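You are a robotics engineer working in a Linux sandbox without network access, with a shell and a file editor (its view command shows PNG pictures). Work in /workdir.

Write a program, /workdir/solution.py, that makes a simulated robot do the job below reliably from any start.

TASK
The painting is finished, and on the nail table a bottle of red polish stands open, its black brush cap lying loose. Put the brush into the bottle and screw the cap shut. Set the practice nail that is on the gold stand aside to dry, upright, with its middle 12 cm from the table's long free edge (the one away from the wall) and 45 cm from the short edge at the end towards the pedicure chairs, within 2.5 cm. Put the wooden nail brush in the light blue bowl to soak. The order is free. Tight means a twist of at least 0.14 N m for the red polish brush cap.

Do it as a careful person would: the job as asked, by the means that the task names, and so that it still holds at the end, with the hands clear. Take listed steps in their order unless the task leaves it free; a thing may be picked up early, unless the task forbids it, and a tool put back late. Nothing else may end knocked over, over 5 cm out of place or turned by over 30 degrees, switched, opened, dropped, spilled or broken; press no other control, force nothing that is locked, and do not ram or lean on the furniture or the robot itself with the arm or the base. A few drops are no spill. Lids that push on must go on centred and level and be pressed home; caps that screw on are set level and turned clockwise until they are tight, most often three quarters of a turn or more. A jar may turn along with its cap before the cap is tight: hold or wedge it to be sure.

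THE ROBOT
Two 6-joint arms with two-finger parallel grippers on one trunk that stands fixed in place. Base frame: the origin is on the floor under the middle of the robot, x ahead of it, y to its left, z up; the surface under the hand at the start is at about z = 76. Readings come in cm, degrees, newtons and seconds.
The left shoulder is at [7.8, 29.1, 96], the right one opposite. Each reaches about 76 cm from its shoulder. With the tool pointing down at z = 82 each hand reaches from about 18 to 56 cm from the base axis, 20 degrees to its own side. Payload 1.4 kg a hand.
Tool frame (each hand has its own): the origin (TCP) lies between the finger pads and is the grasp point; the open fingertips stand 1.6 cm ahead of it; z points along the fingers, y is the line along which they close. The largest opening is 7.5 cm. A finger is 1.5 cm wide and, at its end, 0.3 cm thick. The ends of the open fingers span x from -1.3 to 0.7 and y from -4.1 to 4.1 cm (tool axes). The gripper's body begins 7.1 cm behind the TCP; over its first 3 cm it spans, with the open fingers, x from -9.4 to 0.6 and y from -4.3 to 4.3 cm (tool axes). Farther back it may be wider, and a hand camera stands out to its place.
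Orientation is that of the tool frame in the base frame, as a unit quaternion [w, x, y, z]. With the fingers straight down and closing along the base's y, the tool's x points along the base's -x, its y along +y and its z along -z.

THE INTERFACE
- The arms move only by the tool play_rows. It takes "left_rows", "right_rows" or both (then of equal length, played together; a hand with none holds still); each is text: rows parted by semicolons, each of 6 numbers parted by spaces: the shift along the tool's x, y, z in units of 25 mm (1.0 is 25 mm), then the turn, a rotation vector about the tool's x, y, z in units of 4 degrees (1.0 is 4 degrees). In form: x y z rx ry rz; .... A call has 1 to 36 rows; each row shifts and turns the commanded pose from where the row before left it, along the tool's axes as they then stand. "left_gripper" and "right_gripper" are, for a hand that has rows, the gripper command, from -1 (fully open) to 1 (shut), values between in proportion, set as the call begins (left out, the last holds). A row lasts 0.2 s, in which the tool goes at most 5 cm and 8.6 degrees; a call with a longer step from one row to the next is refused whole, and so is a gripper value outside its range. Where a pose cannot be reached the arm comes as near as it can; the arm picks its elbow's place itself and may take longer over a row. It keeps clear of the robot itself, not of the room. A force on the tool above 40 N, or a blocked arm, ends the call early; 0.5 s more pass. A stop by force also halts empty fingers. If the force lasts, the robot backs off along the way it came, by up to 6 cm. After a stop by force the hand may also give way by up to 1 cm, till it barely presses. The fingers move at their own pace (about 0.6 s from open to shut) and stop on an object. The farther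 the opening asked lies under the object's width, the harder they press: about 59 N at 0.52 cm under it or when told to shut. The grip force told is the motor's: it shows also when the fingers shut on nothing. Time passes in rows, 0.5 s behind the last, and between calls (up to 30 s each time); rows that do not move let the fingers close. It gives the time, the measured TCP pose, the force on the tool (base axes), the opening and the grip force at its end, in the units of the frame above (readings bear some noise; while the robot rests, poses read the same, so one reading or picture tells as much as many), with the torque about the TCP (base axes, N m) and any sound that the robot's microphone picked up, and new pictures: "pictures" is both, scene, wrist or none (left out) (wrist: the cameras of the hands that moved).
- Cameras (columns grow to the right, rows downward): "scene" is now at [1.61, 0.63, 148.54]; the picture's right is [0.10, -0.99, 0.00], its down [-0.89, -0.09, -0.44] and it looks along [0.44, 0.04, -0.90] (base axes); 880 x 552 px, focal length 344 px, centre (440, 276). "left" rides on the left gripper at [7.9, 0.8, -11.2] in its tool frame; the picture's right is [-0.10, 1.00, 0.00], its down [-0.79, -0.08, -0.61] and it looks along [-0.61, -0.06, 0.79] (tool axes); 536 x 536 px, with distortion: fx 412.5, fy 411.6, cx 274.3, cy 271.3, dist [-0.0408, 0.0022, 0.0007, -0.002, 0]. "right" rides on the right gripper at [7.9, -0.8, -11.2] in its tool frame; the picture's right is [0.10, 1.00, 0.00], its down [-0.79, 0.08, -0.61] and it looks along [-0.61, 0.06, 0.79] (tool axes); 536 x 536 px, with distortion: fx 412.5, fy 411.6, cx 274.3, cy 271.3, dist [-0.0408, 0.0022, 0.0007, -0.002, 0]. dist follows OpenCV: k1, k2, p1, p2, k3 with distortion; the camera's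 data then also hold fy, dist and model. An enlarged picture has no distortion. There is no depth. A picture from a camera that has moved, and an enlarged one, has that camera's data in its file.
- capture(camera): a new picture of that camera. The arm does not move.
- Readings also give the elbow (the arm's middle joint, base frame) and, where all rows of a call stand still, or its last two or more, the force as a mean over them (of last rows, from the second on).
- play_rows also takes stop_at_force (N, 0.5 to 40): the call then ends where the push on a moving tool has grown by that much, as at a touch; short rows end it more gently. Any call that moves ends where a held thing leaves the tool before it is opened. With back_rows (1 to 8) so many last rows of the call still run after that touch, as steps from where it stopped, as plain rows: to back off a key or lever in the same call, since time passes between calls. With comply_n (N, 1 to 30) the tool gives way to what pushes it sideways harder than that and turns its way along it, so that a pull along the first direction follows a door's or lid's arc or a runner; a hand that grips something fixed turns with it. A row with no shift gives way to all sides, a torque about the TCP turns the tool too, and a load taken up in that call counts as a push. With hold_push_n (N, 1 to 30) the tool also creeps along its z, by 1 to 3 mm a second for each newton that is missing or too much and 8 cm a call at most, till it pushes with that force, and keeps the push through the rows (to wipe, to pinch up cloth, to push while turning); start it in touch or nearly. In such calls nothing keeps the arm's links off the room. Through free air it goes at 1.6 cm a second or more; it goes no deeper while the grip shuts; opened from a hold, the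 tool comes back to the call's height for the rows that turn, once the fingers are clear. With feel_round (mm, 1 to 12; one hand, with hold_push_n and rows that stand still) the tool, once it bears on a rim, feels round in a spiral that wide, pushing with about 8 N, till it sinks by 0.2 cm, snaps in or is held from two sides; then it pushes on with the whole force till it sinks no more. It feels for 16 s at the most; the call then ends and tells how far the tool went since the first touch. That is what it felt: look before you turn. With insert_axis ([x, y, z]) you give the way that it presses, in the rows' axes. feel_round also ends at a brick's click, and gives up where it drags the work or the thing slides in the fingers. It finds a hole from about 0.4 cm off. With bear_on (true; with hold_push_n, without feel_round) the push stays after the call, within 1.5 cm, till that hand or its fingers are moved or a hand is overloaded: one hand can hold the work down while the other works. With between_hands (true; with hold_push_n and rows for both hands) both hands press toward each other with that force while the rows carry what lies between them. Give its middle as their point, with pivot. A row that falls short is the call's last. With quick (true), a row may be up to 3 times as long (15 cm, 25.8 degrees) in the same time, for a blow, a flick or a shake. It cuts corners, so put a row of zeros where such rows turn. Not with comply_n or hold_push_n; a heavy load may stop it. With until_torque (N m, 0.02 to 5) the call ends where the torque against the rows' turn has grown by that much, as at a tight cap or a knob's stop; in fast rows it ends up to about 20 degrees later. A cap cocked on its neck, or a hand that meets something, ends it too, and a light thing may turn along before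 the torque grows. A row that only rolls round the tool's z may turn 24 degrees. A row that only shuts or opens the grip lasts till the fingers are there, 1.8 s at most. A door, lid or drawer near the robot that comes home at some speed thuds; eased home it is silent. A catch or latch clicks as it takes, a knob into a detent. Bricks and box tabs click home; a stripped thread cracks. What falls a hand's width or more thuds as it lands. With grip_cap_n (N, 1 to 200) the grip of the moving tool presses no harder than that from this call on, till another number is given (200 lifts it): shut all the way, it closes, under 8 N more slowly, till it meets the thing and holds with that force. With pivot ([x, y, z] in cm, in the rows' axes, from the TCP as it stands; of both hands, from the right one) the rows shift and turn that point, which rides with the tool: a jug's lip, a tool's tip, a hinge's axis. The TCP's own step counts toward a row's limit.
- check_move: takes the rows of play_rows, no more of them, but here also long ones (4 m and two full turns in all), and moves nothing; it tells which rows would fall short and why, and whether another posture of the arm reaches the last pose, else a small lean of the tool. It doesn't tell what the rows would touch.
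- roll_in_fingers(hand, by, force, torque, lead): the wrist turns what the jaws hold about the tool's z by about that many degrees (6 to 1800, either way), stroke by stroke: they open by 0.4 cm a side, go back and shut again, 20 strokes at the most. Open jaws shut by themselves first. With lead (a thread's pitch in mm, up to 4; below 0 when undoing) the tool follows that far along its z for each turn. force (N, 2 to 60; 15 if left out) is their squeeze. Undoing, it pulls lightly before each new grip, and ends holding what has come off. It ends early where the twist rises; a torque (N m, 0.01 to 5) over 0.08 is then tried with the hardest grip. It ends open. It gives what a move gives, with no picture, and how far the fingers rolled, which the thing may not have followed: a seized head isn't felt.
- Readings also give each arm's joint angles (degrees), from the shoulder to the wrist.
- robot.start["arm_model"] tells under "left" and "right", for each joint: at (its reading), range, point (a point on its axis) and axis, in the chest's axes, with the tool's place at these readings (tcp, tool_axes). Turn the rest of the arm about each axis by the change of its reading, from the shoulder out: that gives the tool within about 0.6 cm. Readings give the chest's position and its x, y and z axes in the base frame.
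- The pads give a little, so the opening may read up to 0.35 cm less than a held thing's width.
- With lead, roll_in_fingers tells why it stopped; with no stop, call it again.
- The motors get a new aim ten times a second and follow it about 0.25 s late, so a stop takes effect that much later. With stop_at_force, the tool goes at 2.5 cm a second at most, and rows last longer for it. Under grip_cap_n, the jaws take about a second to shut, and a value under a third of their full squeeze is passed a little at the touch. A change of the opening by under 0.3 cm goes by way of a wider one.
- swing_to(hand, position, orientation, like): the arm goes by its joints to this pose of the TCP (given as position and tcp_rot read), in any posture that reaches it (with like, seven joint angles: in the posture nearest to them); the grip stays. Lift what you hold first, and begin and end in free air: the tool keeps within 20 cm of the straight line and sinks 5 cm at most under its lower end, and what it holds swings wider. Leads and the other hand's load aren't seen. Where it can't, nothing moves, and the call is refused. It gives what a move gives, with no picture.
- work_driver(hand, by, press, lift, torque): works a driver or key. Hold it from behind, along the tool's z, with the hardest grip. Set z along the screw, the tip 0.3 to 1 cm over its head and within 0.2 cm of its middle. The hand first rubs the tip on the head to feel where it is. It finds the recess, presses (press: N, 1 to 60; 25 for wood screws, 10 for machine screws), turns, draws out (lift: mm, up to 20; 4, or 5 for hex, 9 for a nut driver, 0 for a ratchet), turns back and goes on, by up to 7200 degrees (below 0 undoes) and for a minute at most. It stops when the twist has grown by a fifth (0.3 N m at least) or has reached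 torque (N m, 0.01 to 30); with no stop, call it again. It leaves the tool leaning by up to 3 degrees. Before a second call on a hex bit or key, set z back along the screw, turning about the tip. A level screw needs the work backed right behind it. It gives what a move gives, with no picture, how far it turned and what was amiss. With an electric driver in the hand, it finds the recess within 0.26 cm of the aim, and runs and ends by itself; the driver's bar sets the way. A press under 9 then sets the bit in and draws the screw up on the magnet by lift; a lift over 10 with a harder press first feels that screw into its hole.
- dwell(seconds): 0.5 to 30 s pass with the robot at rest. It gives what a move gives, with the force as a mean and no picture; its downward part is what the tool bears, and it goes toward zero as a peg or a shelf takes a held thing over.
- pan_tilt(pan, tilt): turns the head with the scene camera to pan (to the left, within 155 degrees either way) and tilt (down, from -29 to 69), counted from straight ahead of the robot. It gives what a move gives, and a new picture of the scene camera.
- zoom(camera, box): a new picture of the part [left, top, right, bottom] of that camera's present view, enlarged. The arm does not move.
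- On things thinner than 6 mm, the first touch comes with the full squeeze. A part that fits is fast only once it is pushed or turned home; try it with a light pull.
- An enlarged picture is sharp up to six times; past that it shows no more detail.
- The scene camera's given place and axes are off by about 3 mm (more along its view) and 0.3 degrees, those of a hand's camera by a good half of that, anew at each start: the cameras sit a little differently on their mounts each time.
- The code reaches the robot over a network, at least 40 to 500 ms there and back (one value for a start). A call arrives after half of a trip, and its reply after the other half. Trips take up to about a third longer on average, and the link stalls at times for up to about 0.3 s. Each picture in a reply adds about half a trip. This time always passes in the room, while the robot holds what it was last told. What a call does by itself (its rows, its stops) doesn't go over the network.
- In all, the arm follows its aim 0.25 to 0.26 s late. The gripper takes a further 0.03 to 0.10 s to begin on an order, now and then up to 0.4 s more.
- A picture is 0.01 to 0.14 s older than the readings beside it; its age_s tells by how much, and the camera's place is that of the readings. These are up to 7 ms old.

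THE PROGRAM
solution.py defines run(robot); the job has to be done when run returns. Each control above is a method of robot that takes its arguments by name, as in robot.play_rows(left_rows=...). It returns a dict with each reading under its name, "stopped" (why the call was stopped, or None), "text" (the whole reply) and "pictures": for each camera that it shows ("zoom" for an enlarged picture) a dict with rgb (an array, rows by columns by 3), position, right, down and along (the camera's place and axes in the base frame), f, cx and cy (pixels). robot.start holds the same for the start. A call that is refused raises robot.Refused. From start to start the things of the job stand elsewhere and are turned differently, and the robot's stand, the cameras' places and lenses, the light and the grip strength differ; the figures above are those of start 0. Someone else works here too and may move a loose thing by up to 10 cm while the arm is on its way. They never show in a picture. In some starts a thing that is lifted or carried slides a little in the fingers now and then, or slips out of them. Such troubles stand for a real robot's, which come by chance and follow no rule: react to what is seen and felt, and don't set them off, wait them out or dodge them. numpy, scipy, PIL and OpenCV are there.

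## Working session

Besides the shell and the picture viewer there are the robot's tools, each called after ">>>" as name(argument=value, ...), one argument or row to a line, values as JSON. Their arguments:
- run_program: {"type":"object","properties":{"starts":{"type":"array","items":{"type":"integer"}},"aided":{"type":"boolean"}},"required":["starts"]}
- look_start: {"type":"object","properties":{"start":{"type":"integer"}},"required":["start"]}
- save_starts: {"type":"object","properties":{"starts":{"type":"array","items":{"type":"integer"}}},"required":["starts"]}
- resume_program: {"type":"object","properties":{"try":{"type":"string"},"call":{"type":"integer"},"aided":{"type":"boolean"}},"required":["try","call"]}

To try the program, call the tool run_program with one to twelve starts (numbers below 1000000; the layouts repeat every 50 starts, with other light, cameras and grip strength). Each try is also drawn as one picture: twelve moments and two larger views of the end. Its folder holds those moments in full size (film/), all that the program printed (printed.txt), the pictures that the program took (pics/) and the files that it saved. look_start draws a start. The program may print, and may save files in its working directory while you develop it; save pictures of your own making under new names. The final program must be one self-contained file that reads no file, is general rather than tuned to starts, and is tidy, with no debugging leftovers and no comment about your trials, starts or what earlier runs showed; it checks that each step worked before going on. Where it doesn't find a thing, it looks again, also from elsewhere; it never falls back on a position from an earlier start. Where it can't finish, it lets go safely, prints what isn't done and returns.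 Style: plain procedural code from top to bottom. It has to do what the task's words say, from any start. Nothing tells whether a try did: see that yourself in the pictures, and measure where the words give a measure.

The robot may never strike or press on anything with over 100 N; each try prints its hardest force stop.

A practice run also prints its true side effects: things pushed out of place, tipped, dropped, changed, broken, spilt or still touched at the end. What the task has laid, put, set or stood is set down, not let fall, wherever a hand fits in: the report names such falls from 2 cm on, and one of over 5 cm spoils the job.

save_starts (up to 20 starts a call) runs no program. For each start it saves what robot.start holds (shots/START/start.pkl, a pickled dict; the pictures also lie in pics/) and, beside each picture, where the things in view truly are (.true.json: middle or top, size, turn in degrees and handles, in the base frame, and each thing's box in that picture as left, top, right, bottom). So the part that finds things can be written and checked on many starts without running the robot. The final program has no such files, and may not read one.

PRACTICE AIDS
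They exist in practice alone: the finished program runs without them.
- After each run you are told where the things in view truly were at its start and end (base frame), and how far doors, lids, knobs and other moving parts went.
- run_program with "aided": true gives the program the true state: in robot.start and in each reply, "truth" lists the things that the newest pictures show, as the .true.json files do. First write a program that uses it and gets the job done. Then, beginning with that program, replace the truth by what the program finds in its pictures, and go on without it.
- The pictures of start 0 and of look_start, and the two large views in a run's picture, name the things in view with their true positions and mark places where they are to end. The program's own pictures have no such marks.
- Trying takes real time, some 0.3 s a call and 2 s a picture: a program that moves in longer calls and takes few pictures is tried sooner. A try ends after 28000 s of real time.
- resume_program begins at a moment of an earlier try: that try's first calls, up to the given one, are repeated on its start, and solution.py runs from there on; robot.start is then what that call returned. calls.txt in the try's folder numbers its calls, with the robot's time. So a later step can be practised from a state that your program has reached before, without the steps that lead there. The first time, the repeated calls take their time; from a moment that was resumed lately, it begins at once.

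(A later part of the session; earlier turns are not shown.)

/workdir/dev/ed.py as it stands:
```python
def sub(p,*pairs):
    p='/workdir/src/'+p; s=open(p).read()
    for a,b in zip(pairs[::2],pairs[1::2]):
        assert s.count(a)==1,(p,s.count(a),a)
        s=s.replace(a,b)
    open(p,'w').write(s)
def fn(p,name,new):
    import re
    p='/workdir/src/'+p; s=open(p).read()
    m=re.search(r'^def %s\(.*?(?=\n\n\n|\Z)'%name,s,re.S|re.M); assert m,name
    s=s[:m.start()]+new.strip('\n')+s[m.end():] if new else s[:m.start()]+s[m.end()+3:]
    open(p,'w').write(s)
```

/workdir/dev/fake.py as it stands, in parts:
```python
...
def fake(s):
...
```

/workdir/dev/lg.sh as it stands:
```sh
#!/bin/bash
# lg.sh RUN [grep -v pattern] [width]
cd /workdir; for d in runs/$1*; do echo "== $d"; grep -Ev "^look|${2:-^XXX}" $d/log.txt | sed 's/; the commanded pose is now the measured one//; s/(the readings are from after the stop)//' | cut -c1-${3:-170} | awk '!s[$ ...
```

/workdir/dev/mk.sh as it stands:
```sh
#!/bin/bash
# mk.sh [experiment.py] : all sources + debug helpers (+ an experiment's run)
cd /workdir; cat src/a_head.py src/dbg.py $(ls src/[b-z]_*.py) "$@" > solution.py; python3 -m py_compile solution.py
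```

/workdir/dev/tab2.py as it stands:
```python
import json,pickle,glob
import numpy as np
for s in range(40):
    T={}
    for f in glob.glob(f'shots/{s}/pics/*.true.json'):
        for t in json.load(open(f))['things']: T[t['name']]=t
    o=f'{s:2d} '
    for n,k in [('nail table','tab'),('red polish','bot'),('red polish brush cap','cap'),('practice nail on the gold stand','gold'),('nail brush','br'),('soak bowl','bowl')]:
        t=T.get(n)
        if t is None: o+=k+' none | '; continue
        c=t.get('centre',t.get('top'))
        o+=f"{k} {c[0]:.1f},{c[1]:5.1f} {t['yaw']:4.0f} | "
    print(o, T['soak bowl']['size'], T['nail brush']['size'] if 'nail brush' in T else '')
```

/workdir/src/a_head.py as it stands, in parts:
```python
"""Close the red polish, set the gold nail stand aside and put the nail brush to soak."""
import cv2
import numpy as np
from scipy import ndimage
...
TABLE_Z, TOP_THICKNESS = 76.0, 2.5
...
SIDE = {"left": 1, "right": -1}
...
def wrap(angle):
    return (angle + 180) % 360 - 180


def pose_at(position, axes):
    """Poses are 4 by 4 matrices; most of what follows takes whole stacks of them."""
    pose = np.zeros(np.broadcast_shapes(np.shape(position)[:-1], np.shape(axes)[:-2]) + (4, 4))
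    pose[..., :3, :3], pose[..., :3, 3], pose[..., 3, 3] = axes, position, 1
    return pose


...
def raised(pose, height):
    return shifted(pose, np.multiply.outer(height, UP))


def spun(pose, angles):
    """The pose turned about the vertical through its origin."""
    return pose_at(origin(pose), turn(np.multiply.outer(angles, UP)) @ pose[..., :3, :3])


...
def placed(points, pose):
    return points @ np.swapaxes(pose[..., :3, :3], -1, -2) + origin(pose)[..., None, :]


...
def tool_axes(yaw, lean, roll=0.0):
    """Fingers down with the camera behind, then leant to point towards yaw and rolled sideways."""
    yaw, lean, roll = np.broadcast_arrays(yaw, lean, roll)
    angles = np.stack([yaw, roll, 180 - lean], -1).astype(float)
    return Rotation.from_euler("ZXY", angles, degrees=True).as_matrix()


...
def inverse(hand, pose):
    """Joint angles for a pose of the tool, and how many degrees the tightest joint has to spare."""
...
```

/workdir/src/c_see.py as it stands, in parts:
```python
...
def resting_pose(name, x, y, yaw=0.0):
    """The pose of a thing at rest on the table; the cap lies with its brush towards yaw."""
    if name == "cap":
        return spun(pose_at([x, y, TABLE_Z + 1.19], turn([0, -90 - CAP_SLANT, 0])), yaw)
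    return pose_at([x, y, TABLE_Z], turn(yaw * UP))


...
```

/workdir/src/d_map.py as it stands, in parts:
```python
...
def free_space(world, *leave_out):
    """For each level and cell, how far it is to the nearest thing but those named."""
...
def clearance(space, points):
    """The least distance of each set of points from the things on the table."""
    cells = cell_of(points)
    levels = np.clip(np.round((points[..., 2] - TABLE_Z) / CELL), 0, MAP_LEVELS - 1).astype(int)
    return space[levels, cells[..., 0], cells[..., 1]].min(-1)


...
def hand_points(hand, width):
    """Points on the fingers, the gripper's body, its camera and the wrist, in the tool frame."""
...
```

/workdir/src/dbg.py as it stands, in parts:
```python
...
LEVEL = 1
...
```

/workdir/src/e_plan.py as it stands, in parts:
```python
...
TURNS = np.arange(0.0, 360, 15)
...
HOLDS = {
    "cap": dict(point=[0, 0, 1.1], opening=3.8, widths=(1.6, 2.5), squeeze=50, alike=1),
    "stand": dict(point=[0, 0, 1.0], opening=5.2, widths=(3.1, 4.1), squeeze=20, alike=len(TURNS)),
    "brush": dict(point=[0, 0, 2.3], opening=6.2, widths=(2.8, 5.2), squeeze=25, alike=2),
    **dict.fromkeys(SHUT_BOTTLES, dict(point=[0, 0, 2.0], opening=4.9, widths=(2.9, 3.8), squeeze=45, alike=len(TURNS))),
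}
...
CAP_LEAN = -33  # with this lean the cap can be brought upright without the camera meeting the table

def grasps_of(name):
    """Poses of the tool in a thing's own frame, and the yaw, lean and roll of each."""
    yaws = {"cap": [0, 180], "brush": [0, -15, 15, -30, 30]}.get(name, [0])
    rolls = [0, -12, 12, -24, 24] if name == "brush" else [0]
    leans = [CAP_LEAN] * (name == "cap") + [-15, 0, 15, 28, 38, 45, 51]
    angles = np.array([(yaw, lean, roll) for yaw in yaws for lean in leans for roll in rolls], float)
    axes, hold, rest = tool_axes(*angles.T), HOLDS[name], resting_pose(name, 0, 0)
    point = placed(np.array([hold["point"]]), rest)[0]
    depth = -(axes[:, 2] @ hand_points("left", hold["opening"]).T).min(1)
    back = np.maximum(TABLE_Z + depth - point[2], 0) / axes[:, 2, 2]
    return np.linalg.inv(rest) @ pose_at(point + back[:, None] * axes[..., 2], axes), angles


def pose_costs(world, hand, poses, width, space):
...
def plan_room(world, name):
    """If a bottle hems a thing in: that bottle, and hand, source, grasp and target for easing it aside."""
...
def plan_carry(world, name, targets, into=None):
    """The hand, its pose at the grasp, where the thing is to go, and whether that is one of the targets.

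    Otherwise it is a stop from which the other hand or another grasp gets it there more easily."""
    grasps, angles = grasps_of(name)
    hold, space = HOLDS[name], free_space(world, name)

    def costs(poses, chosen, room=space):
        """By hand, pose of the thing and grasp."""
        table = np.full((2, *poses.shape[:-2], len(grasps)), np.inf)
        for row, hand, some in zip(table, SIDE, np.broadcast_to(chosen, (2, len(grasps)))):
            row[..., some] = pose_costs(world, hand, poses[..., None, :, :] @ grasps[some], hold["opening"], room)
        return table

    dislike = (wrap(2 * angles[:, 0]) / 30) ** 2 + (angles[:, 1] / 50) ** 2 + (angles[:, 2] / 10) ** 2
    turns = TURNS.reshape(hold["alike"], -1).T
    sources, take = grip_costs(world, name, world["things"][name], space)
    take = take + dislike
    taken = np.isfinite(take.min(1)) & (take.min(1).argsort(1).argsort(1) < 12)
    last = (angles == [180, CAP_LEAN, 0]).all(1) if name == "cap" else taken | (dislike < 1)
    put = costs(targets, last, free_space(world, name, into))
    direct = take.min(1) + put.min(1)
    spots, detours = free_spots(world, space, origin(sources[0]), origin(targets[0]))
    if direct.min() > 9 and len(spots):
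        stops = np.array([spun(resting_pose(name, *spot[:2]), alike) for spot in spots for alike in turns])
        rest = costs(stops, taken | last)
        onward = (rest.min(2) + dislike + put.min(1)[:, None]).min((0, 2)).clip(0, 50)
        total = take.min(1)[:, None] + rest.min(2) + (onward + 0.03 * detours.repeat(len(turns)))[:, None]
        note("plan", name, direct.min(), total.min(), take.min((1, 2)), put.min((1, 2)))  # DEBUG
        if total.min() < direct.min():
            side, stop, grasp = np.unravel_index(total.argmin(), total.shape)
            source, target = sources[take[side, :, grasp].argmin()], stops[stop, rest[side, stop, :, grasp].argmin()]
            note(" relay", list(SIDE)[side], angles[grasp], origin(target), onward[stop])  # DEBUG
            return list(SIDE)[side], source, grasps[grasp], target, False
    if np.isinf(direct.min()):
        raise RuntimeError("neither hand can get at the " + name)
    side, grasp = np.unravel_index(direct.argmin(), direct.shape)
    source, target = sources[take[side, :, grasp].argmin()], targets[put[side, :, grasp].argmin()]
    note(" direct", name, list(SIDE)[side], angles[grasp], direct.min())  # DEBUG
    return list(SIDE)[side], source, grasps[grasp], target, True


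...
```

```bash
cd /workdir; dev/mk.sh; cat /tmp/t.py; cat dev/fake.py; cat dev/load.py; cat dev/ed.py; python3 dev/tab2.py
```

```text
exec(open('dev/load.py').read())
exec(open('dev/fake.py').read()); LEVEL=0
for s in range(40):
    w=fake(s); t=w['things']; o=[]
    for n in ('cap','capped bottle','brush','stand'):
        if n=='capped bottle': t[n]=t.pop('bottle')
        if n not in t: continue
        c=grip_costs(w,n,t[n],free_space(w,n))[1].min()
        if c>5: o+=[n,round(c,1)]
        if n!='capped bottle': del t[n]
    if o: print(s,*o)
exec(open('dev/load.py').read())
import json
class R: pass
N2={'red polish':'bottle','red polish brush cap':'cap','practice nail on the gold stand':'stand','nail brush':'brush','soak bowl':'bowl','pink polish':'pink bottle','coral polish':'coral bottle'}
def truths(s):
    T={}
    for f in glob.glob(f'shots/{s}/pics/*.true.json'):
        for t in json.load(open(f))['things']: T[t['name']]=t
    return T
def fake(s):
    r=R(); r.start=pickle.load(open(f'shots/{s}/start.pkl','rb')); w=new_world(r); T=truths(s)
    t=T['nail table']; a=heading(np.array(t['yaw']))[:2]; ax=np.array([a,[a[1],-a[0]]]).T
    w['table']={'corner':np.array(t['top'][:2])-ax@[37.5,72.5],'axes':ax,'size':np.array([75,145.])}
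    for n,k in N2.items():
        if n in T: w['things'][k]=np.array([*T[n]['centre'][:2],T[n]['yaw'] if k in('cap','brush') else 0])
    if 'cap' in w['things']: w['things']['cap'][2]+=90
    g=T.get('practice nail on the grey stand')
    if g: w['clutter']=2.8*footprint(rings((2.3,0))+g['centre'])
    w['bare']=(w['clutter']==0)&(table_margin(w,grid_points(MAP_CORNER,MAP_SHAPE,2))>0)
    return w
import glob
for _f_ in ['src/a_head.py','src/dbg.py']+sorted(glob.glob('src/[b-z]_*.py')): exec(compile(open(_f_).read(),_f_,'exec'))
np.set_printoptions(linewidth=200,suppress=True,precision=2)
def note(*a,level=1):
    if level<=LEVEL: print(*[_f(x) for x in a])
def sub(p,*pairs):
    p='/workdir/src/'+p; s=open(p).read()
    for a,b in zip(pairs[::2],pairs[1::2]):
        assert s.count(a)==1,(p,s.count(a),a)
        s=s.replace(a,b)
    open(p,'w').write(s)
def fn(p,name,new):
    import re
    p='/workdir/src/'+p; s=open(p).read()
    m=re.search(r'^def %s\(.*?(?=\n\n\n|\Z)'%name,s,re.S|re.M); assert m,name
    s=s[:m.start()]+new.strip('\n')+s[m.end():] if new else s[:m.start()]+s[m.end()+3:]
    open(p,'w').write(s)
 0 tab 65.5, -2.5    0 | bot 37.4,  3.0  -71 | cap 44.6, -2.1    3 | gold 60.5,-12.4    7 | br 57.6, 18.0  130 | bowl 45.2,-13.1 -115 |  [14.0, 13.6, 5.6] [9.5, 3.6, 3.4]
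 1 tab 70.5, -7.5    0 | bot 62.4, 10.9 -159 | cap 50.3,-10.1    0 | gold 58.3,-10.1   89 | br 69.9, 18.5  -20 | bowl 51.5,-28.6   16 |  [14.0, 13.6, 5.6] [9.5, 3.6, 3.4]
 2 tab 60.5, -7.5    0 | bot 49.2,  1.9  147 | cap 40.3,-10.1    0 | gold 61.5, -0.4  -43 | br 57.7, 14.5  -51 | bowl 40.8,-26.8  148 |  [14.0, 13.6, 5.6] [9.5, 3.6, 3.4]
 3 tab 70.5,-12.5    0 | bot 64.9,  0.7  -19 | cap 50.3,-15.1    0 | gold 61.5,-23.1   98 | br 68.1, 12.7  -91 | bowl 47.7,-38.1   21 |  [14.0, 13.6, 5.6] [9.5, 3.6, 3.4]
 4 tab 65.5, -7.5    0 | bot 47.0, 18.9  -62 | cap 45.3,-10.1    0 | gold 55.1, -4.6   89 | br 59.3, 26.5  113 | bowl 43.1,-23.0   28 |  [14.0, 13.6, 5.6] [9.5, 3.6, 3.4]
 5 tab 70.5, -7.5    0 | bot 54.9,  0.3  145 | cap 50.3,-10.1    0 | gold 52.3,-15.5 -108 | br 65.8, 21.5  166 | bowl 39.7,-22.6  -80 |  [14.0, 13.6, 5.6] [9.5, 3.6, 3.4]
 6 tab 65.5, -7.5    0 | bot 56.8,  7.6  -80 | cap 45.3,-10.1    0 | gold 52.8, -2.1  -52 | br 65.8, 21.4   53 | bowl 46.4,-20.4   59 |  [14.0, 13.6, 5.6] [9.5, 3.6, 3.4]
 7 tab 65.5, -7.5    0 | bot 50.7,  9.4  -10 | cap 45.3,-10.1    0 | gold 52.0,-15.4 -176 | br 58.5, 24.3  171 | bowl 42.2,-34.6  -91 |  [14.0, 13.6, 5.6] [9.5, 3.6, 3.4]
 8 tab 70.5, -2.5    0 | bot 52.5, 18.5   43 | cap 50.3, -5.1    0 | gold 59.1, -0.2  -30 | br 67.0, 13.9  -11 | bowl 49.6,-22.9   27 |  [14.0, 13.6, 5.6] [9.5, 3.6, 3.4]
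 9 tab 60.5,-12.5    0 | bot 32.6, -6.7 -180 | cap 40.3,-15.1    0 | gold 61.7, -2.5  -70 | br 58.8,  4.3 -166 | bowl 35.3,-24.4 -131 |  [14.0, 13.6, 5.6] [9.5, 3.6, 3.4]
10 tab 60.5, -2.5    0 | bot 38.2,  6.8 -157 | cap 40.3, -5.1    0 | gold 46.5, -6.1   38 | br 64.4,  9.3   14 | bowl 32.0,-15.6  127 |  [14.0, 13.6, 5.6] [9.5, 3.6, 3.4]
11 tab 65.8, 12.7   45 | bot 40.7, 17.9   -7 | cap 53.3, -3.4   45 | gold 56.1,  4.4  132 | br 33.7, 29.5   12 | bowl 60.9,-22.9  -10 |  [14.0, 13.6, 5.6] [9.5, 3.6, 3.4]
12 tab 70.5,-12.5    0 | bot 50.6, -4.5  -13 | cap 50.3,-15.1    0 | gold 64.0,-15.0 -123 | br 61.3,  3.0  -42 | bowl 48.6,-34.2  102 |  [14.0, 13.6, 5.6] [9.5, 3.6, 3.4]
13 tab 65.5, -2.5    0 | bot 38.9,  2.1  -89 | cap 45.3, -5.1    0 | gold 53.8,  4.6 -178 | br 65.8, 22.8  140 | bowl 42.7,-20.9  -55 |  [14.0, 13.6, 5.6] [9.5, 3.6, 3.4]
14 tab 65.5, -7.5    0 | bot 54.6,  4.6   93 | cap 45.0, -8.5    1 | gold 62.9,-16.3    0 | br 65.9, 15.6   50 | bowl 45.6,-18.9 -112 |  [14.0, 13.6, 5.6] [9.5, 3.6, 3.4]
15 tab 65.5, -7.5    0 | bot 33.2,  7.1   -2 | cap 45.3,-10.1    0 | gold 60.7,-13.1  -66 | br 60.4,  8.3   36 | bowl 40.0,-22.6 -153 |  [14.0, 13.6, 5.6] [9.5, 3.6, 3.4]
16 tab 70.5, -2.5    0 | bot 54.8,  7.3   68 | cap 50.3, -5.1    0 | gold 62.3, -8.1  144 | br 62.2, 33.1    4 | bowl 42.3,-17.1   42 |  [14.0, 13.6, 5.6] [9.5, 3.6, 3.4]
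17 tab 70.5, -7.5    0 | bot 43.8, -1.2  -79 | cap 50.3,-10.1    0 | gold 59.4, -7.8  -46 | br 57.1, 18.8   26 | bowl 38.2,-25.8  -92 |  [14.0, 13.6, 5.6] [9.5, 3.6, 3.4]
18 tab 65.5, -7.5    0 | bot 38.8, 14.0 -101 | cap 45.4, -6.1   -1 | gold 54.0, -5.4   58 | br 61.8, 25.5 -121 | bowl 44.1,-18.7 -148 |  [14.0, 13.6, 5.6] [9.5, 3.6, 3.4]
19 tab 41.0,-51.6  -45 | bot 35.2,-38.7  -43 | cap 24.9,-39.1  -45 | gold 29.3,-40.9 -150 | br 60.7,-22.1  -66 | bowl 6.2,-51.1   43 |  [14.0, 13.6, 5.6] [9.5, 3.6, 3.4]
20 tab 41.0,-51.6  -45 | bot 40.7,-24.2 -141 | cap 24.9,-39.2  -45 | gold none | br 57.5,-20.6   83 | bowl 5.8,-50.2 -149 |  [14.0, 13.6, 5.6] [9.5, 3.6, 3.4]
21 tab 65.5, -7.5    0 | bot 40.0,  3.1 -153 | cap 45.3,-10.1    0 | gold 59.1,-12.0   52 | br 67.2,  2.2  -97 | bowl 35.7,-22.1   30 |  [14.0, 13.6, 5.6] [9.5, 3.6, 3.4]
22 tab 65.5, -2.5    0 | bot 41.1, 11.1   80 | cap 45.3, -5.1    0 | gold 57.3, -1.7  166 | br 63.9, 26.8 -158 | bowl 44.6,-18.2 -124 |  [14.0, 13.6, 5.6] [9.5, 3.6, 3.4]
23 tab 70.5, -2.5    0 | bot 46.3, 15.2  154 | cap 50.3, -5.1    0 | gold 61.3, -4.3  -40 | br 61.6, 32.1   89 | bowl 44.3,-26.1   82 |  [14.0, 13.6, 5.6] [9.5, 3.6, 3.4]
24 tab 70.5, -7.5    0 | bot 58.7, 18.3 -118 | cap 50.3,-10.1    0 | gold 59.9, -5.8  -40 | br 66.7, 12.9  109 | bowl 47.4,-23.0   46 |  [14.0, 13.6, 5.6] [9.5, 3.6, 3.4]
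25 tab 60.5, -7.5    0 | bot 34.3,  1.4  -25 | cap 40.3,-10.1    0 | gold 51.5, -7.3  -88 | br 41.1, 13.1   96 | bowl 42.0,-30.2    7 |  [14.0, 13.6, 5.6] [9.5, 3.6, 3.4]
26 tab 70.5, -2.5    0 | bot 44.7, 10.0  -17 | cap 50.3, -5.1    0 | gold 62.5, -0.9   23 | br 55.2, 20.6 -166 | bowl 45.6,-25.3  -78 |  [14.0, 13.6, 5.6] [9.5, 3.6, 3.4]
27 tab 65.5,-12.5    0 | bot 54.4,  0.4  -94 | cap 45.3,-15.1    0 | gold 62.0,-19.1  -59 | br 49.3, 17.7 -178 | bowl 41.2,-25.2  -37 |  [14.0, 13.6, 5.6] [9.5, 3.6, 3.4]
28 tab 60.5,-12.5    0 | bot 33.9, -6.3   85 | cap 40.3,-15.1    0 | gold 55.9,-21.6 -172 | br 63.1, -3.1  -10 | bowl 40.2,-39.6  -28 |  [14.0, 13.6, 5.6] [9.5, 3.6, 3.4]
29 tab 60.5, -7.5    0 | bot 49.5, 12.0   73 | cap 40.3,-10.1    0 | gold 57.0,-15.4   97 | br 48.5, 25.3  -29 | bowl 35.3,-19.6  119 |  [14.0, 13.6, 5.6] [9.5, 3.6, 3.4]
30 tab 65.8, 12.7   45 | bot 35.4, 16.3 -131 | cap 53.3, -3.4   45 | gold 63.5, -0.6   69 | br 50.4, 28.3 -105 | bowl 58.8,-24.5   44 |  [14.0, 13.6, 5.6] [9.5, 3.6, 3.4]
31 tab 65.8, 12.7   45 | bot 44.1, 15.6  165 | cap 53.3, -3.4   45 | gold 52.6,  5.2  -75 | br 51.3, 21.6   87 | bowl 61.4,-17.8   72 |  [14.0, 13.6, 5.6] [9.5, 3.6, 3.4]
32 tab 65.5, -7.5    0 | bot 48.6, 17.9  -27 | cap 45.3,-10.1    0 | gold 57.9,-12.4  179 | br 56.8, 10.1 -154 | bowl 39.4,-19.6  108 |  [14.0, 13.6, 5.6] [9.5, 3.6, 3.4]
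33 tab 65.5,-12.5    0 | bot 35.0, -3.2    4 | cap 45.3,-15.1    0 | gold 56.4,-18.9  180 | br 64.0, 22.4   45 | bowl 34.5,-20.7  -90 |  [14.0, 13.6, 5.6] [9.5, 3.6, 3.4]
34 tab 72.8,  5.6   45 | bot 40.9, 14.0  110 | cap none | gold 64.8, -2.3  127 | br 45.0, 28.1   60 | bowl 61.6,-28.2  -35 |  [14.0, 13.6, 5.6] [9.5, 3.6, 3.4]
35 tab 65.8, 12.7   45 | bot 46.0, 12.9 -169 | cap 53.3, -3.4   45 | gold 56.4,  3.0   49 | br 54.2, 20.7 -115 | bowl 62.6,-22.0 -141 |  [14.0, 13.6, 5.6] [9.5, 3.6, 3.4]
36 tab 65.8, 12.7   45 | bot 43.1,  5.5  100 | cap 53.3, -3.4   45 | gold 63.9,  2.7  179 | br 36.8, 18.6  128 | bowl 63.2,-23.5 -139 |  [14.0, 13.6, 5.6] [9.5, 3.6, 3.4]
37 tab 65.5, -7.5    0 | bot 41.5, 12.3 -103 | cap 45.3,-10.1    0 | gold 51.8, -2.6   80 | br 58.7, 27.0  107 | bowl 40.4,-20.5  -61 |  [14.0, 13.6, 5.6] [9.5, 3.6, 3.4]
38 tab 65.5, -7.5    0 | bot 52.8,  7.0  -28 | cap 45.3,-10.1    0 | gold 55.3, -7.4  -97 | br 53.1, 15.3 -143 | bowl 41.3,-31.4  -12 |  [14.0, 13.6, 5.6] [9.5, 3.6, 3.4]
39 tab 60.5, -7.5    0 | bot 57.2,  8.5 -136 | cap 40.3,-10.1    0 | gold 56.1,-17.1   66 | br 42.7, 18.6  103 | bowl 34.2,-21.4 -124 |  [14.0, 13.6, 5.6] [9.5, 3.6, 3.4]
```

```bash
cd /workdir; cat > /tmp/t2.py <<'E'
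exec(open('dev/fake.py').read()); LEVEL=0
w=fake(21); t=w['things']; print(t)
space=free_space(w,'brush')
ang=np.array([(y,l,r,o) for y in (0,15,-15,30,-30,40,-40) for l in (15,28,38,45,51,57) for r in (0,12,-12,24,-24,33,-33) for o in (0,-3)],float)
ax=tool_axes(*ang[:,:3].T)
pt=np.c_[ang[:,3],0*ang[:,3],0*ang[:,3]+2.3]
depth=-(ax[:,2]@hand_points('left',6.2).T).min(1)
back=np.maximum(depth-2.3,0)/ax[:,2,2]
G=pose_at(pt+back[:,None]*ax[...,2],ax)
for h in SIDE:
  for k in (0,180):
    P=spun(resting_pose('brush',*t['brush']),k)@G
    sp=inverse(h,P)[1]; cl=clearance(space,placed(hand_points(h,6.2),P))
    for i in np.argsort(-sp)[:400]:
        if sp[i]>0 and back[i]>-1.2: print(h,k,ang[i],round(sp[i],1),round(cl[i],1),round(back[i],2))
E
python3 /tmp/t2.py
```

```text
{'bottle': array([40. ,  3.1,  0. ]), 'cap': array([ 45.3, -10.1,  90. ]), 'stand': array([ 59.1, -12. ,   0. ]), 'brush': array([ 67.2,   2.2, -97. ]), 'bowl': array([ 35.7, -22.1,   0. ]), 'pink bottle': array([60.,  0.,  0.]), 'coral bottle': array([66., -7.,  0.])}
left 0 [40. 57. 24. -3.] 29.7 0.8 -0.83
left 0 [40. 57. 24.  0.] 26.3 -0.2 -0.83
left 0 [30. 57. 24. -3.] 24.6 2.1 -0.83
left 0 [40. 51. 24. -3.] 24.1 0.2 -0.87
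left 0 [30. 57. 24.  0.] 22.0 -0.2 -0.83
left 0 [30. 51. 24. -3.] 20.4 1.2 -0.87
left 0 [40. 51. 24.  0.] 20.3 -0.2 -0.87
left 0 [40. 57. 12. -3.] 18.9 1.6 -0.55
left 0 [30. 51. 24.  0.] 17.4 -0.2 -0.87
left 0 [40. 45. 24. -3.] 17.1 -0.2 -0.88
left 0 [40. 57. 12.  0.] 16.2 -0.2 -0.55
left 0 [30. 45. 24. -3.] 15.0 0.8 -0.88
left 0 [40. 45. 24.  0.] 13.0 -0.2 -0.88
left 0 [30. 45. 24.  0.] 11.6 -0.2 -0.88
left 0 [30. 57. 12. -3.] 11.2 2.4 -0.55
left 0 [15. 57. 24. -3.] 10.9 3.1 -0.83
left 0 [40. 51. 12. -3.] 10.1 1.2 -0.0
left 0 [15. 57. 24.  0.] 9.6 0.8 -0.83
left 0 [15. 51. 24. -3.] 9.2 2.6 -0.87
left 0 [30. 57. 12.  0.] 9.2 0.2 -0.55
left 0 [40. 57.  0. -3.] 7.8 2.7 -0.43
left 0 [40. 38. 24. -3.] 7.5 -0.2 -0.87
left 0 [15. 51. 24.  0.] 7.4 0.2 -0.87
left 0 [30. 38. 24. -3.] 7.4 0.2 -0.87
left 0 [40. 51. 12.  0.] 7.1 -0.2 -0.0
left 0 [15. 45. 24. -3.] 6.6 2.7 -0.88
left 0 [40. 57.  0.  0.] 5.8 0.6 -0.43
left 0 [15. 45. 24.  0.] 4.3 -0.2 -0.88
left 0 [30. 51. 12. -3.] 3.9 1.5 -0.0
left 0 [30. 38. 24.  0.] 3.5 -0.2 -0.87
left 0 [40. 38. 24.  0.] 3.0 -0.2 -0.87
left 0 [15. 38. 24. -3.] 2.5 1.6 -0.87
left 0 [40. 45. 12. -3.] 2.3 1.2 -0.0
left 0 [30. 51. 12.  0.] 1.5 -0.2 -0.0
right 180 [-30.  51. -24.  -3.] 19.4 -0.2 -0.87
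right 180 [-40.  51. -24.  -3.] 18.1 -0.2 -0.87
right 180 [-15.  51. -24.  -3.] 16.1 -0.2 -0.87
right 180 [-40.  57.   0.  -3.] 14.3 -0.2 -0.43
right 180 [-30.  45. -24.  -3.] 11.4 -0.2 -0.88
right 180 [-30.  51. -24.   0.] 11.0 -0.2 -0.87
right 180 [-15.  45. -24.  -3.] 10.3 -0.2 -0.88
right 180 [-40.  51. -12.  -3.] 9.5 -0.2 -0.0
right 180 [-40.  51. -24.   0.] 9.2 -0.2 -0.87
right 180 [-40.  57.  12.  -3.] 9.1 -0.2 -0.55
right 180 [-40.  45. -24.  -3.] 8.9 -0.2 -0.88
right 180 [-15.  51. -24.   0.] 8.7 -0.2 -0.87
right 180 [-30.  57.   0.  -3.] 8.5 -0.2 -0.43
right 180 [-30.  51. -12.  -3.] 7.6 -0.2 -0.0
right 180 [-40.  57.   0.   0.] 6.9 -0.2 -0.43
right 180 [  0.  51. -24.  -3.] 6.3 -0.2 -0.87
right 180 [-40.  57.  24.  -3.] 4.2 -0.2 -0.83
right 180 [-40.  51.   0.  -3.] 3.7 -0.2 -0.0
right 180 [  0.  45. -24.  -3.] 3.1 -0.2 -0.88
right 180 [-30.  45. -24.   0.] 2.7 -0.2 -0.88
right 180 [-15.  45. -24.   0.] 2.5 -0.2 -0.88
right 180 [-40.  57.  12.   0.] 2.3 -0.2 -0.55
right 180 [-15.  38. -24.  -3.] 2.1 -0.2 -0.87
right 180 [-30.  57.   0.   0.] 1.7 -0.2 -0.43
right 180 [-40.  51. -12.   0.] 1.2 -0.2 -0.0
right 180 [-30.  38. -24.  -3.] 0.5 -0.2 -0.87
right 180 [-15.  51. -12.  -3.] 0.3 -0.2 -0.0
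right 180 [-30.  57.  12.  -3.] 0.2 -0.2 -0.55
right 180 [-40.  45. -12.  -3.] 0.0 -0.2 -0.0
```

```bash
cd /workdir; python3 - <<'E'
exec(open('/workdir/dev/ed.py').read())
fn('e_plan.py','grasps_of','''
def grasps_of(name):
    """Poses of the tool in a thing's own frame, and the yaw, lean, roll and distance from the middle of each."""
    yaws, rolls, offsets = {"cap": ([0, 180], [0], [0]),
                            "brush": ([0, -15, 15, -30, 30], [0, -12, 12, -24, 24], [0, 2.5])}.get(name, [[0]] * 3)
    leans = [CAP_LEAN] * (name == "cap") + [-15, 0, 15, 28, 38, 45, 51]
    kinds = np.array(list(itertools.product(yaws, leans, rolls, offsets)), float)
    axes, hold, rest = tool_axes(*kinds.T[:3]), HOLDS[name], resting_pose(name, 0, 0)
    points = placed(hold["point"] - kinds[:, 3:] * [1, 0, 0], rest)
    depth = -(axes[:, 2] @ hand_points("left", hold["opening"]).T).min(1)
    back = np.maximum(TABLE_Z + depth - points[:, 2], 0) / axes[:, 2, 2]
    return np.linalg.inv(rest) @ pose_at(points + back[:, None] * axes[..., 2], axes), kinds
''')
sub('a_head.py','import cv2\n','import itertools\n\nimport cv2\n')
sub('e_plan.py','grasps, angles = grasps_of(name)','grasps, kinds = grasps_of(name)',
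'dislike = (wrap(2 * angles[:, 0]) / 30) ** 2 + (angles[:, 1] / 50) ** 2 + (angles[:, 2] / 10) ** 2','dislike = (wrap(2 * kinds[:, 0]) / 30) ** 2 + ((kinds[:, 1:] / [50, 10, 2]) ** 2).sum(1)',
'''    last = (angles == [180, CAP_LEAN, 0]).all(1) if name == "cap" else taken | (dislike < 1)
''','''    last = (kinds[:, :2] == [180, CAP_LEAN]).all(1) if name == "cap" else (taken | (dislike < 1)) & (kinds[:, 3] == 0)
''','list(SIDE)[side], angles[grasp], origin','list(SIDE)[side], kinds[grasp], origin','list(SIDE)[side], angles[grasp], direct','list(SIDE)[side], kinds[grasp], direct')
E
dev/mk.sh; python3 /tmp/t.py
cat > /tmp/t3.py <<'E'
exec(open('dev/fake.py').read()); LEVEL=1
import time
for s in (21,3,23,24,14,6,20,13):
    w=fake(s); t=w['things']; t0=time.time(); print(s)
    plan_room(w,'brush')
    plan_carry(w,'brush',spun(raised(resting_pose("bowl", *t["bowl"]), 1.7), TURNS)); print(round(time.time()-t0,1))
E
python3 /tmp/t3.py
```

```text
2 stand inf
3 capped bottle 5.6
9 stand 5.2
19 cap 5.0
36 cap 5.3
21
plan brush inf 24.49 [13.54 inf] [inf 4.9]
 relay left [15. 51. 24. 2.5] [50. 0. 76.] 7.93
0.7
3
plan brush inf 19.32 [9.14 inf] [inf 5.05]
 relay left [30. 51. 12. 0.] [45. -5. 76.] 6.72
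0.7
23
plan brush inf 15.69 [4.56 inf] [inf 4.83]
 relay left [0. 0. 12. 0.] [45. 5. 76.] 7.65
0.7
24
plan brush inf 15.45 [5.77 inf] [inf 4.83]
 relay left [15. 51. 0. 0.] [45. 0. 76.] 6.64
0.5
14
plan brush inf 16.63 [6.91 inf] [inf 4.83]
 relay left [-30. 51. 0. 0.] [40. 5. 76.] 6.55
0.6
6
plan brush inf 14.54 [4.8 inf] [inf 4.83]
 relay left [-15. 51. 0. 0.] [40. 0. 76.] 6.51
0.8
20
plan brush 9.75 12.28 [20.9 2.76] [inf 4.38]
 direct brush right [-15. 28. 0. 0.] 9.75
0.8
13
plan brush inf 14.19 [2.62 inf] [inf 4.93]
 relay left [0. 45. 0. 0.] [45. 10. 76.] 8.09
0.7
```

>>> run_program(
  starts=[2,21,28,11],
  aided=true,
)

```text
start 2: the program ran to its end; ended at 571 s after 452 calls; force stops 0; side effects: none; picture: runs/033_start2/film.png
truly, at the start (base frame, cm): red polish middle [49.2, 1.9, 78.4], turned 147.0 degrees; practice nail on the gold stand middle [61.5, -0.4, 77.3], turned -43.0 degrees; nail table top [60.5, -7.5, 76.0], turned 0.0 degrees; nail brush middle [57.7, 14.5, 77.7], turned -51.0 degrees; soak bowl middle [40.8, -26.8, 78.8], turned 148.0 degrees; red polish brush cap middle [40.3, -10.1, 77.1], turned 0.0 degrees; pink polish brush cap middle [55.0, 0.0, 80.2], turned -90.0 degrees; pink polish middle [55.0, 0.0, 78.4], turned -90.0 degrees; coral polish brush cap middle [61.0, -7.0, 80.2], turned -70.0 degrees; coral polish middle [61.0, -7.0, 78.4], turned -70.0 degrees; practice nail on the black stand middle [55.9, -31.0, 77.3], turned 0.0 degrees
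truly, at the end (base frame, cm): red polish middle [49.7, 2.0, 78.4], turned 162.0 degrees; practice nail on the gold stand middle [35.2, 20.5, 77.3], turned 66.0 degrees; nail table top [60.5, -7.5, 76.0], turned 0.0 degrees; nail brush middle [40.8, -26.8, 79.3], turned 57.0 degrees; soak bowl middle [40.8, -26.8, 78.8], turned 148.0 degrees
truly, parts that move: nail lamp key slides from 0 (shut) to 2 (open) mm: -0 at the start, -0 to -0 on the way, -0 at the end
All three jobs are done.

start 21: the program ran to its end; ended at 492 s after 380 calls; force stops 0; side effects: none; picture: runs/033_start21/film.png
truly, at the start (base frame, cm): red polish middle [40.0, 3.1, 78.4], turned -153.0 degrees; practice nail on the gold stand middle [59.1, -12.0, 77.3], turned 52.0 degrees; nail table top [65.5, -7.5, 76.0], turned 0.0 degrees; nail brush middle [67.2, 2.2, 77.7], turned -97.0 degrees; soak bowl middle [35.7, -22.1, 78.8], turned 30.0 degrees; red polish brush cap middle [45.3, -10.1, 77.1], turned 0.0 degrees; pink polish brush cap middle [60.0, 0.0, 80.2], turned -90.0 degrees; practice nail on the grey stand middle [59.7, -23.5, 77.3], turned 0.0 degrees; pink polish middle [60.0, 0.0, 78.4], turned -90.0 degrees; coral polish brush cap middle [66.0, -7.0, 80.2], turned -70.0 degrees; coral polish middle [66.0, -7.0, 78.4], turned -70.0 degrees
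truly, at the end (base frame, cm): red polish middle [41.0, 3.2, 78.4], turned -155.0 degrees; practice nail on the gold stand middle [39.8, 19.9, 77.3], turned 94.0 degrees; nail table top [65.5, -7.5, 76.0], turned 0.0 degrees; nail brush middle [35.6, -22.1, 79.4], turned -153.0 degrees; soak bowl middle [35.7, -22.1, 78.8], turned 30.0 degrees
truly, parts that move: nail lamp key slides from 0 (shut) to 2 (open) mm: -0 at the start, -0 to -0 on the way, -0 at the end
Setback in setting the practice nail aside: the stand is no longer where it was.
All three jobs are done.

start 28: the program ran to its end; ended at 417 s after 334 calls; force stops 0; side effects: none; picture: runs/033_start28/film.png
truly, at the start (base frame, cm): red polish middle [33.9, -6.3, 78.4], turned 85.0 degrees; practice nail on the gold stand middle [55.9, -21.6, 77.3], turned -172.0 degrees; nail table top [60.5, -12.5, 76.0], turned 0.0 degrees; nail brush middle [63.1, -3.1, 77.7], turned -10.0 degrees; soak bowl middle [40.2, -39.6, 78.8], turned -28.0 degrees; red polish brush cap middle [40.3, -15.1, 77.1], turned 0.0 degrees; practice nail on the grey stand middle [54.7, -28.5, 77.3], turned 0.0 degrees; pink polish brush cap middle [55.0, -5.0, 80.2], turned -90.0 degrees; coral polish brush cap middle [61.0, -12.0, 80.2], turned -70.0 degrees; practice nail on the black stand middle [55.9, -36.0, 77.3], turned 0.0 degrees; pink polish middle [55.0, -5.0, 78.4], turned -90.0 degrees; coral polish middle [61.0, -12.0, 78.4], turned -70.0 degrees; practice nail on the green stand middle [65.0, -25.0, 77.3], turned 0.0 degrees; practice nail on the blue stand middle [67.0, -34.0, 77.3], turned 0.0 degrees
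truly, at the end (base frame, cm): red polish middle [34.1, -6.6, 78.4], turned 78.0 degrees; practice nail on the gold stand middle [35.2, 15.2, 77.3], turned 170.0 degrees; nail table top [60.5, -12.5, 76.0], turned 0.0 degrees; nail brush middle [71.2, 0.8, 77.7], turned -7.0 degrees; soak bowl middle [40.2, -39.6, 78.8], turned -28.0 degrees
truly, parts that move: nail lamp key slides from 0 (shut) to 2 (open) mm: -0 at the start, -0 to -0 on the way, -0 at the end
Setback in putting the nail brush in the bowl: the brush is no longer where it was.
Setback in putting the nail brush in the bowl: neither hand can get at the brush.
Setback in putting the nail brush in the bowl: neither hand can get at the brush.
Setback in putting the nail brush in the bowl: neither hand can get at the brush.
Setback in putting the nail brush in the bowl: neither hand can get at the brush.
Setback in putting the nail brush in the bowl: neither hand can get at the brush.
Setback in putting the nail brush in the bowl: neither hand can get at the brush.
Setback in putting the nail brush in the bowl: neither hand can get at the brush.
Not done: putting the nail brush in the bowl.

start 11: the program ran to its end; ended at 630 s after 419 calls; force stops 0; side effects: none; picture: runs/033_start11/film.png
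truly, at the start (base frame, cm): red polish middle [40.7, 17.9, 78.4], turned -7.0 degrees; practice nail on the gold stand middle [56.1, 4.4, 77.3], turned 132.0 degrees; nail table top [65.8, 12.7, 76.0], turned 45.0 degrees; nail brush middle [33.7, 29.5, 77.7], turned 12.0 degrees; soak bowl middle [60.9, -22.9, 78.8], turned -10.0 degrees; yellow hand towel middle [28.7, 54.4, 76.3], its own corners [[28.3, 32.9, 76.3], [48.7, 52.5, 76.3], [29.5, 73.9, 76.3], [9.1, 54.3, 76.3]], 100% lying open; lotion cup middle [32.5, 74.9, 78.5], turned 45.0 degrees; nail lamp key middle [53.7, 39.6, 85.9], slid to -0.0 (shut 0.0, open 0.2); massage lotion pump middle [51.0, 70.8, 91.6], slid to -0.0 (shut 0.0, open 1.3); red polish brush cap middle [53.3, -3.4, 77.1], turned 45.0 degrees; nail lamp middle [56.6, 42.4, 80.8], turned 45.0 degrees; pink polish brush cap middle [56.6, 14.1, 80.2], turned -45.0 degrees; massage lotion bottle middle [52.0, 71.8, 82.1], turned -45.0 degrees; pink polish middle [56.6, 14.1, 78.4], turned -45.0 degrees; nail lamp plug middle [60.4, 70.2, 96.0], turned -45.0 degrees; kitchen timer middle [41.7, 81.3, 77.7], turned -45.0 degrees
truly, at the end (base frame, cm): red polish middle [40.6, 17.7, 78.4], turned -7.0 degrees; practice nail on the gold stand middle [28.4, 13.9, 77.3], turned 16.0 degrees; nail table top [65.8, 12.7, 76.0], turned 45.0 degrees; nail brush middle [60.9, -22.8, 79.4], turned 10.0 degrees; soak bowl middle [60.9, -22.9, 78.8], turned -10.0 degrees
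truly, parts that move: nail lamp key slides from 0 (shut) to 2 (open) mm: -0 at the start, -0 to -0 on the way, -0 at the end; massage lotion pump slides from 0 (shut) to 13 (open) mm: -0 at the start, -0 to -0 on the way, -0 at the end; dial turns from 0 (shut) to 355 (open) degrees: 0 at the start, 0 to 0 on the way, 0 at the end
Setback in screwing the red polish shut: the fingers do not get down round the capped bottle.
Setback in screwing the red polish shut: the fingers do not get down round the capped bottle.
All three jobs are done.
```

```bash
cd /workdir; dev/lg.sh 033 "again|travel|bare|in hand|sight|down" 150 40
```

```text
== runs/033_start11
survey | bottle [41.1 18.1] 1.19 | cap [53.5 -3.1] 1.10 | stand [56.7 4.6] 1.12 | brush [34. 29.9] 1.46 | bowl [61.2 -22.7] 0.87 | pink bottle [56.7 1
plan cap inf 8.61 [2.51 9.51] [1.58 1.58]
 relay left [180. 38. 0. 0.] [40. 5. 77.19] 3.64
 grip cap 2.08 [-0.01 0.03 0.08]
survey | cap [40. 4.7] 1.12 missing []
 direct cap right [180. -33. 0. 0.] 3.62
 grip cap 2.06 [0.1 0.1 0.25]
  dab 0 [0. 0.] [0.15 0.14 4.11] [0.21 0.19 2.84] true depth 0.13 side 0.18 z 83.4 tilts 1 0
  dab 0 [0. 0.] [0.21 0.18 0.9] [0.3 0.4 0.44] true depth 0.26 side 0.36 z 81.2 tilts 1 2
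  dab 3 [-0.05 -0.03] [-0.01 0.12 0.84] [0.05 0.11 -0.2] true depth 0.00 side 0.00 z 80.6 tilts 1 1
survey | capped bottle [41.3 18.3] 1.18 missing ['bottle', 'cap']
screwing 6.75 [41.27 18.34 76.] left 60.00 [90. 80. 70. 60. 50. 40. 30.]
survey missing []
screwing 6.50 [41.4 18.27 76.] left 60.00 [90. 80. 70. 60. 50. 40. 30.]
plan brush inf 14.70 [1.58 8.77] [inf 7.86]
 relay left [0. 0. 0. 0.] [45. 5. 76.] 9.76
 grip brush 3.55 [-0.18 0.04 -0.48]
survey | brush [45.3 5.2] 1.35 missing []
plan brush 9.77 14.21 [1.63 1.9] [inf 7.87]
 direct brush right [0. 28. 0. 0.] 9.77
 grip brush 3.57 [0.12 0.12 -0.1]
survey | brush [62.9 -23.4] 1.20 missing []
 direct stand left [0. 38. 0. 0.] 3.91
 grip stand 3.58 [0.1 -0.02 0.03]
survey | stand [28.8 14.2] 1.33 missing []
screwing 5.67 [41.4 18.27 76.] left 80.00 [110. 100. 90. 80. 70. 60. 50.]
 grip capped bottle 3.33 [0.02 -0.14 -0.13]
 stroke 365 [0.07 0.15 0.2 0.18 0.26 0.5] (103.0, (40.6, 17.7, 78.5, -8.0, 1), 80.3)
survey | capped bottle [41. 17.9] 1.16 missing []
== runs/033_start2
survey | bottle [49.1 2.3] 1.14 | cap [40.1 -9.5] 1.08 | stand [61.3 0.1] 0.74 | brush [57.7 15.] 1.38 | bowl [40.5 -26.4] 1.43 | pink bottle [54.5 0.
plan cap inf 7.43 [1.9 1.58] [1.76 1.76]
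 relay right [0. 0. 0. 0.] [40. -5. 77.19] 3.78
 grip cap 2.08 [0.07 -0.13 0.32]
survey | cap [40.1 -5.1] 1.16 missing []
 direct cap right [180. -33. 0. 0.] 3.78
 grip cap 2.03 [0.05 -0.02 0.35]
  dab 0 [0. 0.] [0.04 0.14 4.12] [0.42 0.36 3.67] true depth -0.05 side 0.63 z 84.3 tilts 2 4
  dab 4 [0.22 -0.2] [0.24 -0.28 3.84] [-0.02 -0.28 2.44] true depth 0.04 side -0.09 z 83.0 tilts 2 0
  dab 0 [0. 0.] [-0.02 0.02 0.63] [0.07 0.2 0.14] true depth 0.13 side -0.05 z 80.6 tilts 2 2
survey | capped bottle [49.1 2.5] 1.21 missing ['bottle', 'cap']
screwing 10.75 [41. 11. 76.] left 70.00 [100. 90. 80. 70. 60. 50. 40.]
 direct capped bottle left [0. 28. 0. 0.] 4.03
 grip capped bottle 3.27 [0. -0.02 -0.4]
survey | capped bottle [41. 11.3] 1.03 missing []
screwing 5.17 [40.98 11.32 76.] left 70.00 [100. 90. 80. 70. 60. 50. 40.]
 grip capped bottle 3.29 [-0.29 0.03 -0.36]
 stroke 370 [0.16 0.21 0.2 0.31 0.23 0.63] (-91.0, (40.5, 11.0, 78.5, 166.0, 1), 80.3)
survey | capped bottle [40.4 11.4] 0.96 missing []
 direct capped bottle left [0. 28. 0. 0.] 3.98
 grip capped bottle 3.34 [-0.09 -0.12 -0.24]
survey | capped bottle [49.5 2.4] 1.34 missing []
plan brush inf 11.75 [2.3 inf] [inf 4.83]
 relay left [0. 38. 0. 0.] [45. -10. 76.] 6.51
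 grip brush 3.53 [0.03 0.12 -0.23]
survey | brush [45.5 -10.] 1.67 missing []
 direct brush right [0. 15. 0. 0.] 6.04
 grip brush 3.55 [-0.12 0.01 -0.23]
survey | brush [41.5 -27.1] 1.67 missing []
 room pink bottle [-0. -3.5 0.] 11.74 9.47
 grip pink bottle 3.27 [-0.05 -0.05 -0.2]
survey | pink bottle [54.5 -3.1] 1.48 missing []
 direct stand left [0. 51. 0. 0.] 5.59
 grip stand 3.62 [0. -0.05 -0.23]
survey | stand [35.1 21.1] 1.30 missing []
== runs/033_start21
survey | bottle [40.3 3.3] 1.14 | cap [45.5 -9.7] 1.10 | stand [59.5 -11.9] 1.25 | brush [67.7 2.4] 1.28 | bowl [35.9 -21.9] 1.43 | pink bottle [60. 0
plan cap inf 7.60 [2.36 1.58] [1.58 1.58]
 relay right [0. 0. 0. 0.] [50. -15. 77.19] 3.60
 grip cap 2.04 [-0.07 0.09 0.17]
survey | cap [49. -15.4] 1.18 missing []
 direct cap right [180. -33. 0. 0.] 3.68
 grip cap 2.03 [0.09 -0.01 0.2]
  dab 0 [0. 0.] [0.09 0.12 4.29] [0.32 0.41 3.68] true depth 0.08 side 0.44 z 84.3 tilts 2 3
  dab 2 [0.22 -0.1] [0.24 -0.14 4.16] [0.3 -0.03 3.06] true depth 0.17 side 0.15 z 83.6 tilts 2 0
  dab 0 [0. 0.] [0.1 0.1 1.04] [-0.02 0.07 0.01] true depth 0.10 side 0.03 z 80.6 tilts 2 2
survey | capped bottle [40.3 3.2] 1.05 missing ['bottle', 'cap']
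screwing 5.86 [40.29 3.22 76.] right 300.00 [330. 320. 310. 300. 290. 280. 270.]
 grip capped bottle 3.33 [0.14 -0. -0.13]
 stroke 375 [0.11 0.2 0.2 0.23 0.26 0.62] (162.0, (40.6, 3.0, 78.5, -156.0, 1), 80.3)
survey | capped bottle [41.2 3.4] 1.12 missing []
plan brush inf 21.68 [12.26 inf] [13.17 4.83]
 relay left [15. 51. 24. 2.5] [50. -15. 76.] 6.57
 grip brush 3.82 [0.17 0.01 0.1]
survey | brush [50.8 -15.7] 1.59 missing []
 direct brush right [0. 15. 0. 0.] 6.59
 grip brush 3.54 [-0.15 -0.01 -0.42]
survey | brush [36.7 -22.5] 1.35 missing []
 direct stand right [0. 38. 0. 0.] 4.03
SETBACK 443.90 the stand is no longer where it was
survey | stand [52.7 -7.2] 1.25 missing []
 direct stand right [0. 45. 0. 0.] 3.98
 grip stand 3.51 [0.09 0.06 -0.09]
survey | stand [40.2 20.2] 1.25 missing []
== runs/033_start28
survey | bottle [34. -6.5] 1.43 | cap [40.4 -15.1] 1.12 | stand [56.2 -21.9] 1.09 | brush [63.3 -3.3] 1.43 | bowl [40.2 -39.7] 1.27 | pink bottle [54.
 direct cap right [180. -33. 0. 0.] 4.09
 grip cap 2.05 [-0.02 0.04 0.2]
  dab 0 [0. 0.] [-0.15 -0.08 3.72] [-0.01 0.06 2.85] true depth 0.00 side 0.00 z 83.4 tilts 4 0
  dab 0 [0. 0.] [0.05 0.04 0.66] [-0.03 0.09 0.04] true depth 0.10 side -0.01 z 80.6 tilts 3 3
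survey | capped bottle [34.1 -6.7] 0.94 missing ['bottle', 'cap']
screwing 5.86 [34.1 -6.74 76.] right 280.00 [310. 300. 290. 280. 270. 260. 250.]
 grip capped bottle 3.17 [0.01 0.09 -0.23]
 stroke 375 [0.2 0.2 0.24 0.23 0.32 0.48] (90.0, (34.2, -6.6, 78.5, 77.0, 1), 80.3)
survey missing []
plan brush inf 16.29 [11.75 7.32] [inf 4.37]
 relay right [15. 45. 0. 0.] [45. -20. 76.] 6.04
SETBACK 335.70 the brush is no longer where it was
survey | brush [71.4 0.6] 1.48 missing []
plan brush inf inf [inf inf] [inf 4.37]
SETBACK 344.00 neither hand can get at the brush
 direct stand right [0. 28. 0. 0.] 3.84
 grip stand 3.64 [0.1 -0.01 0.08]
survey | stand [35.4 15.1] 1.28 missing []
SETBACK 393.70 neither hand can get at the brush
```

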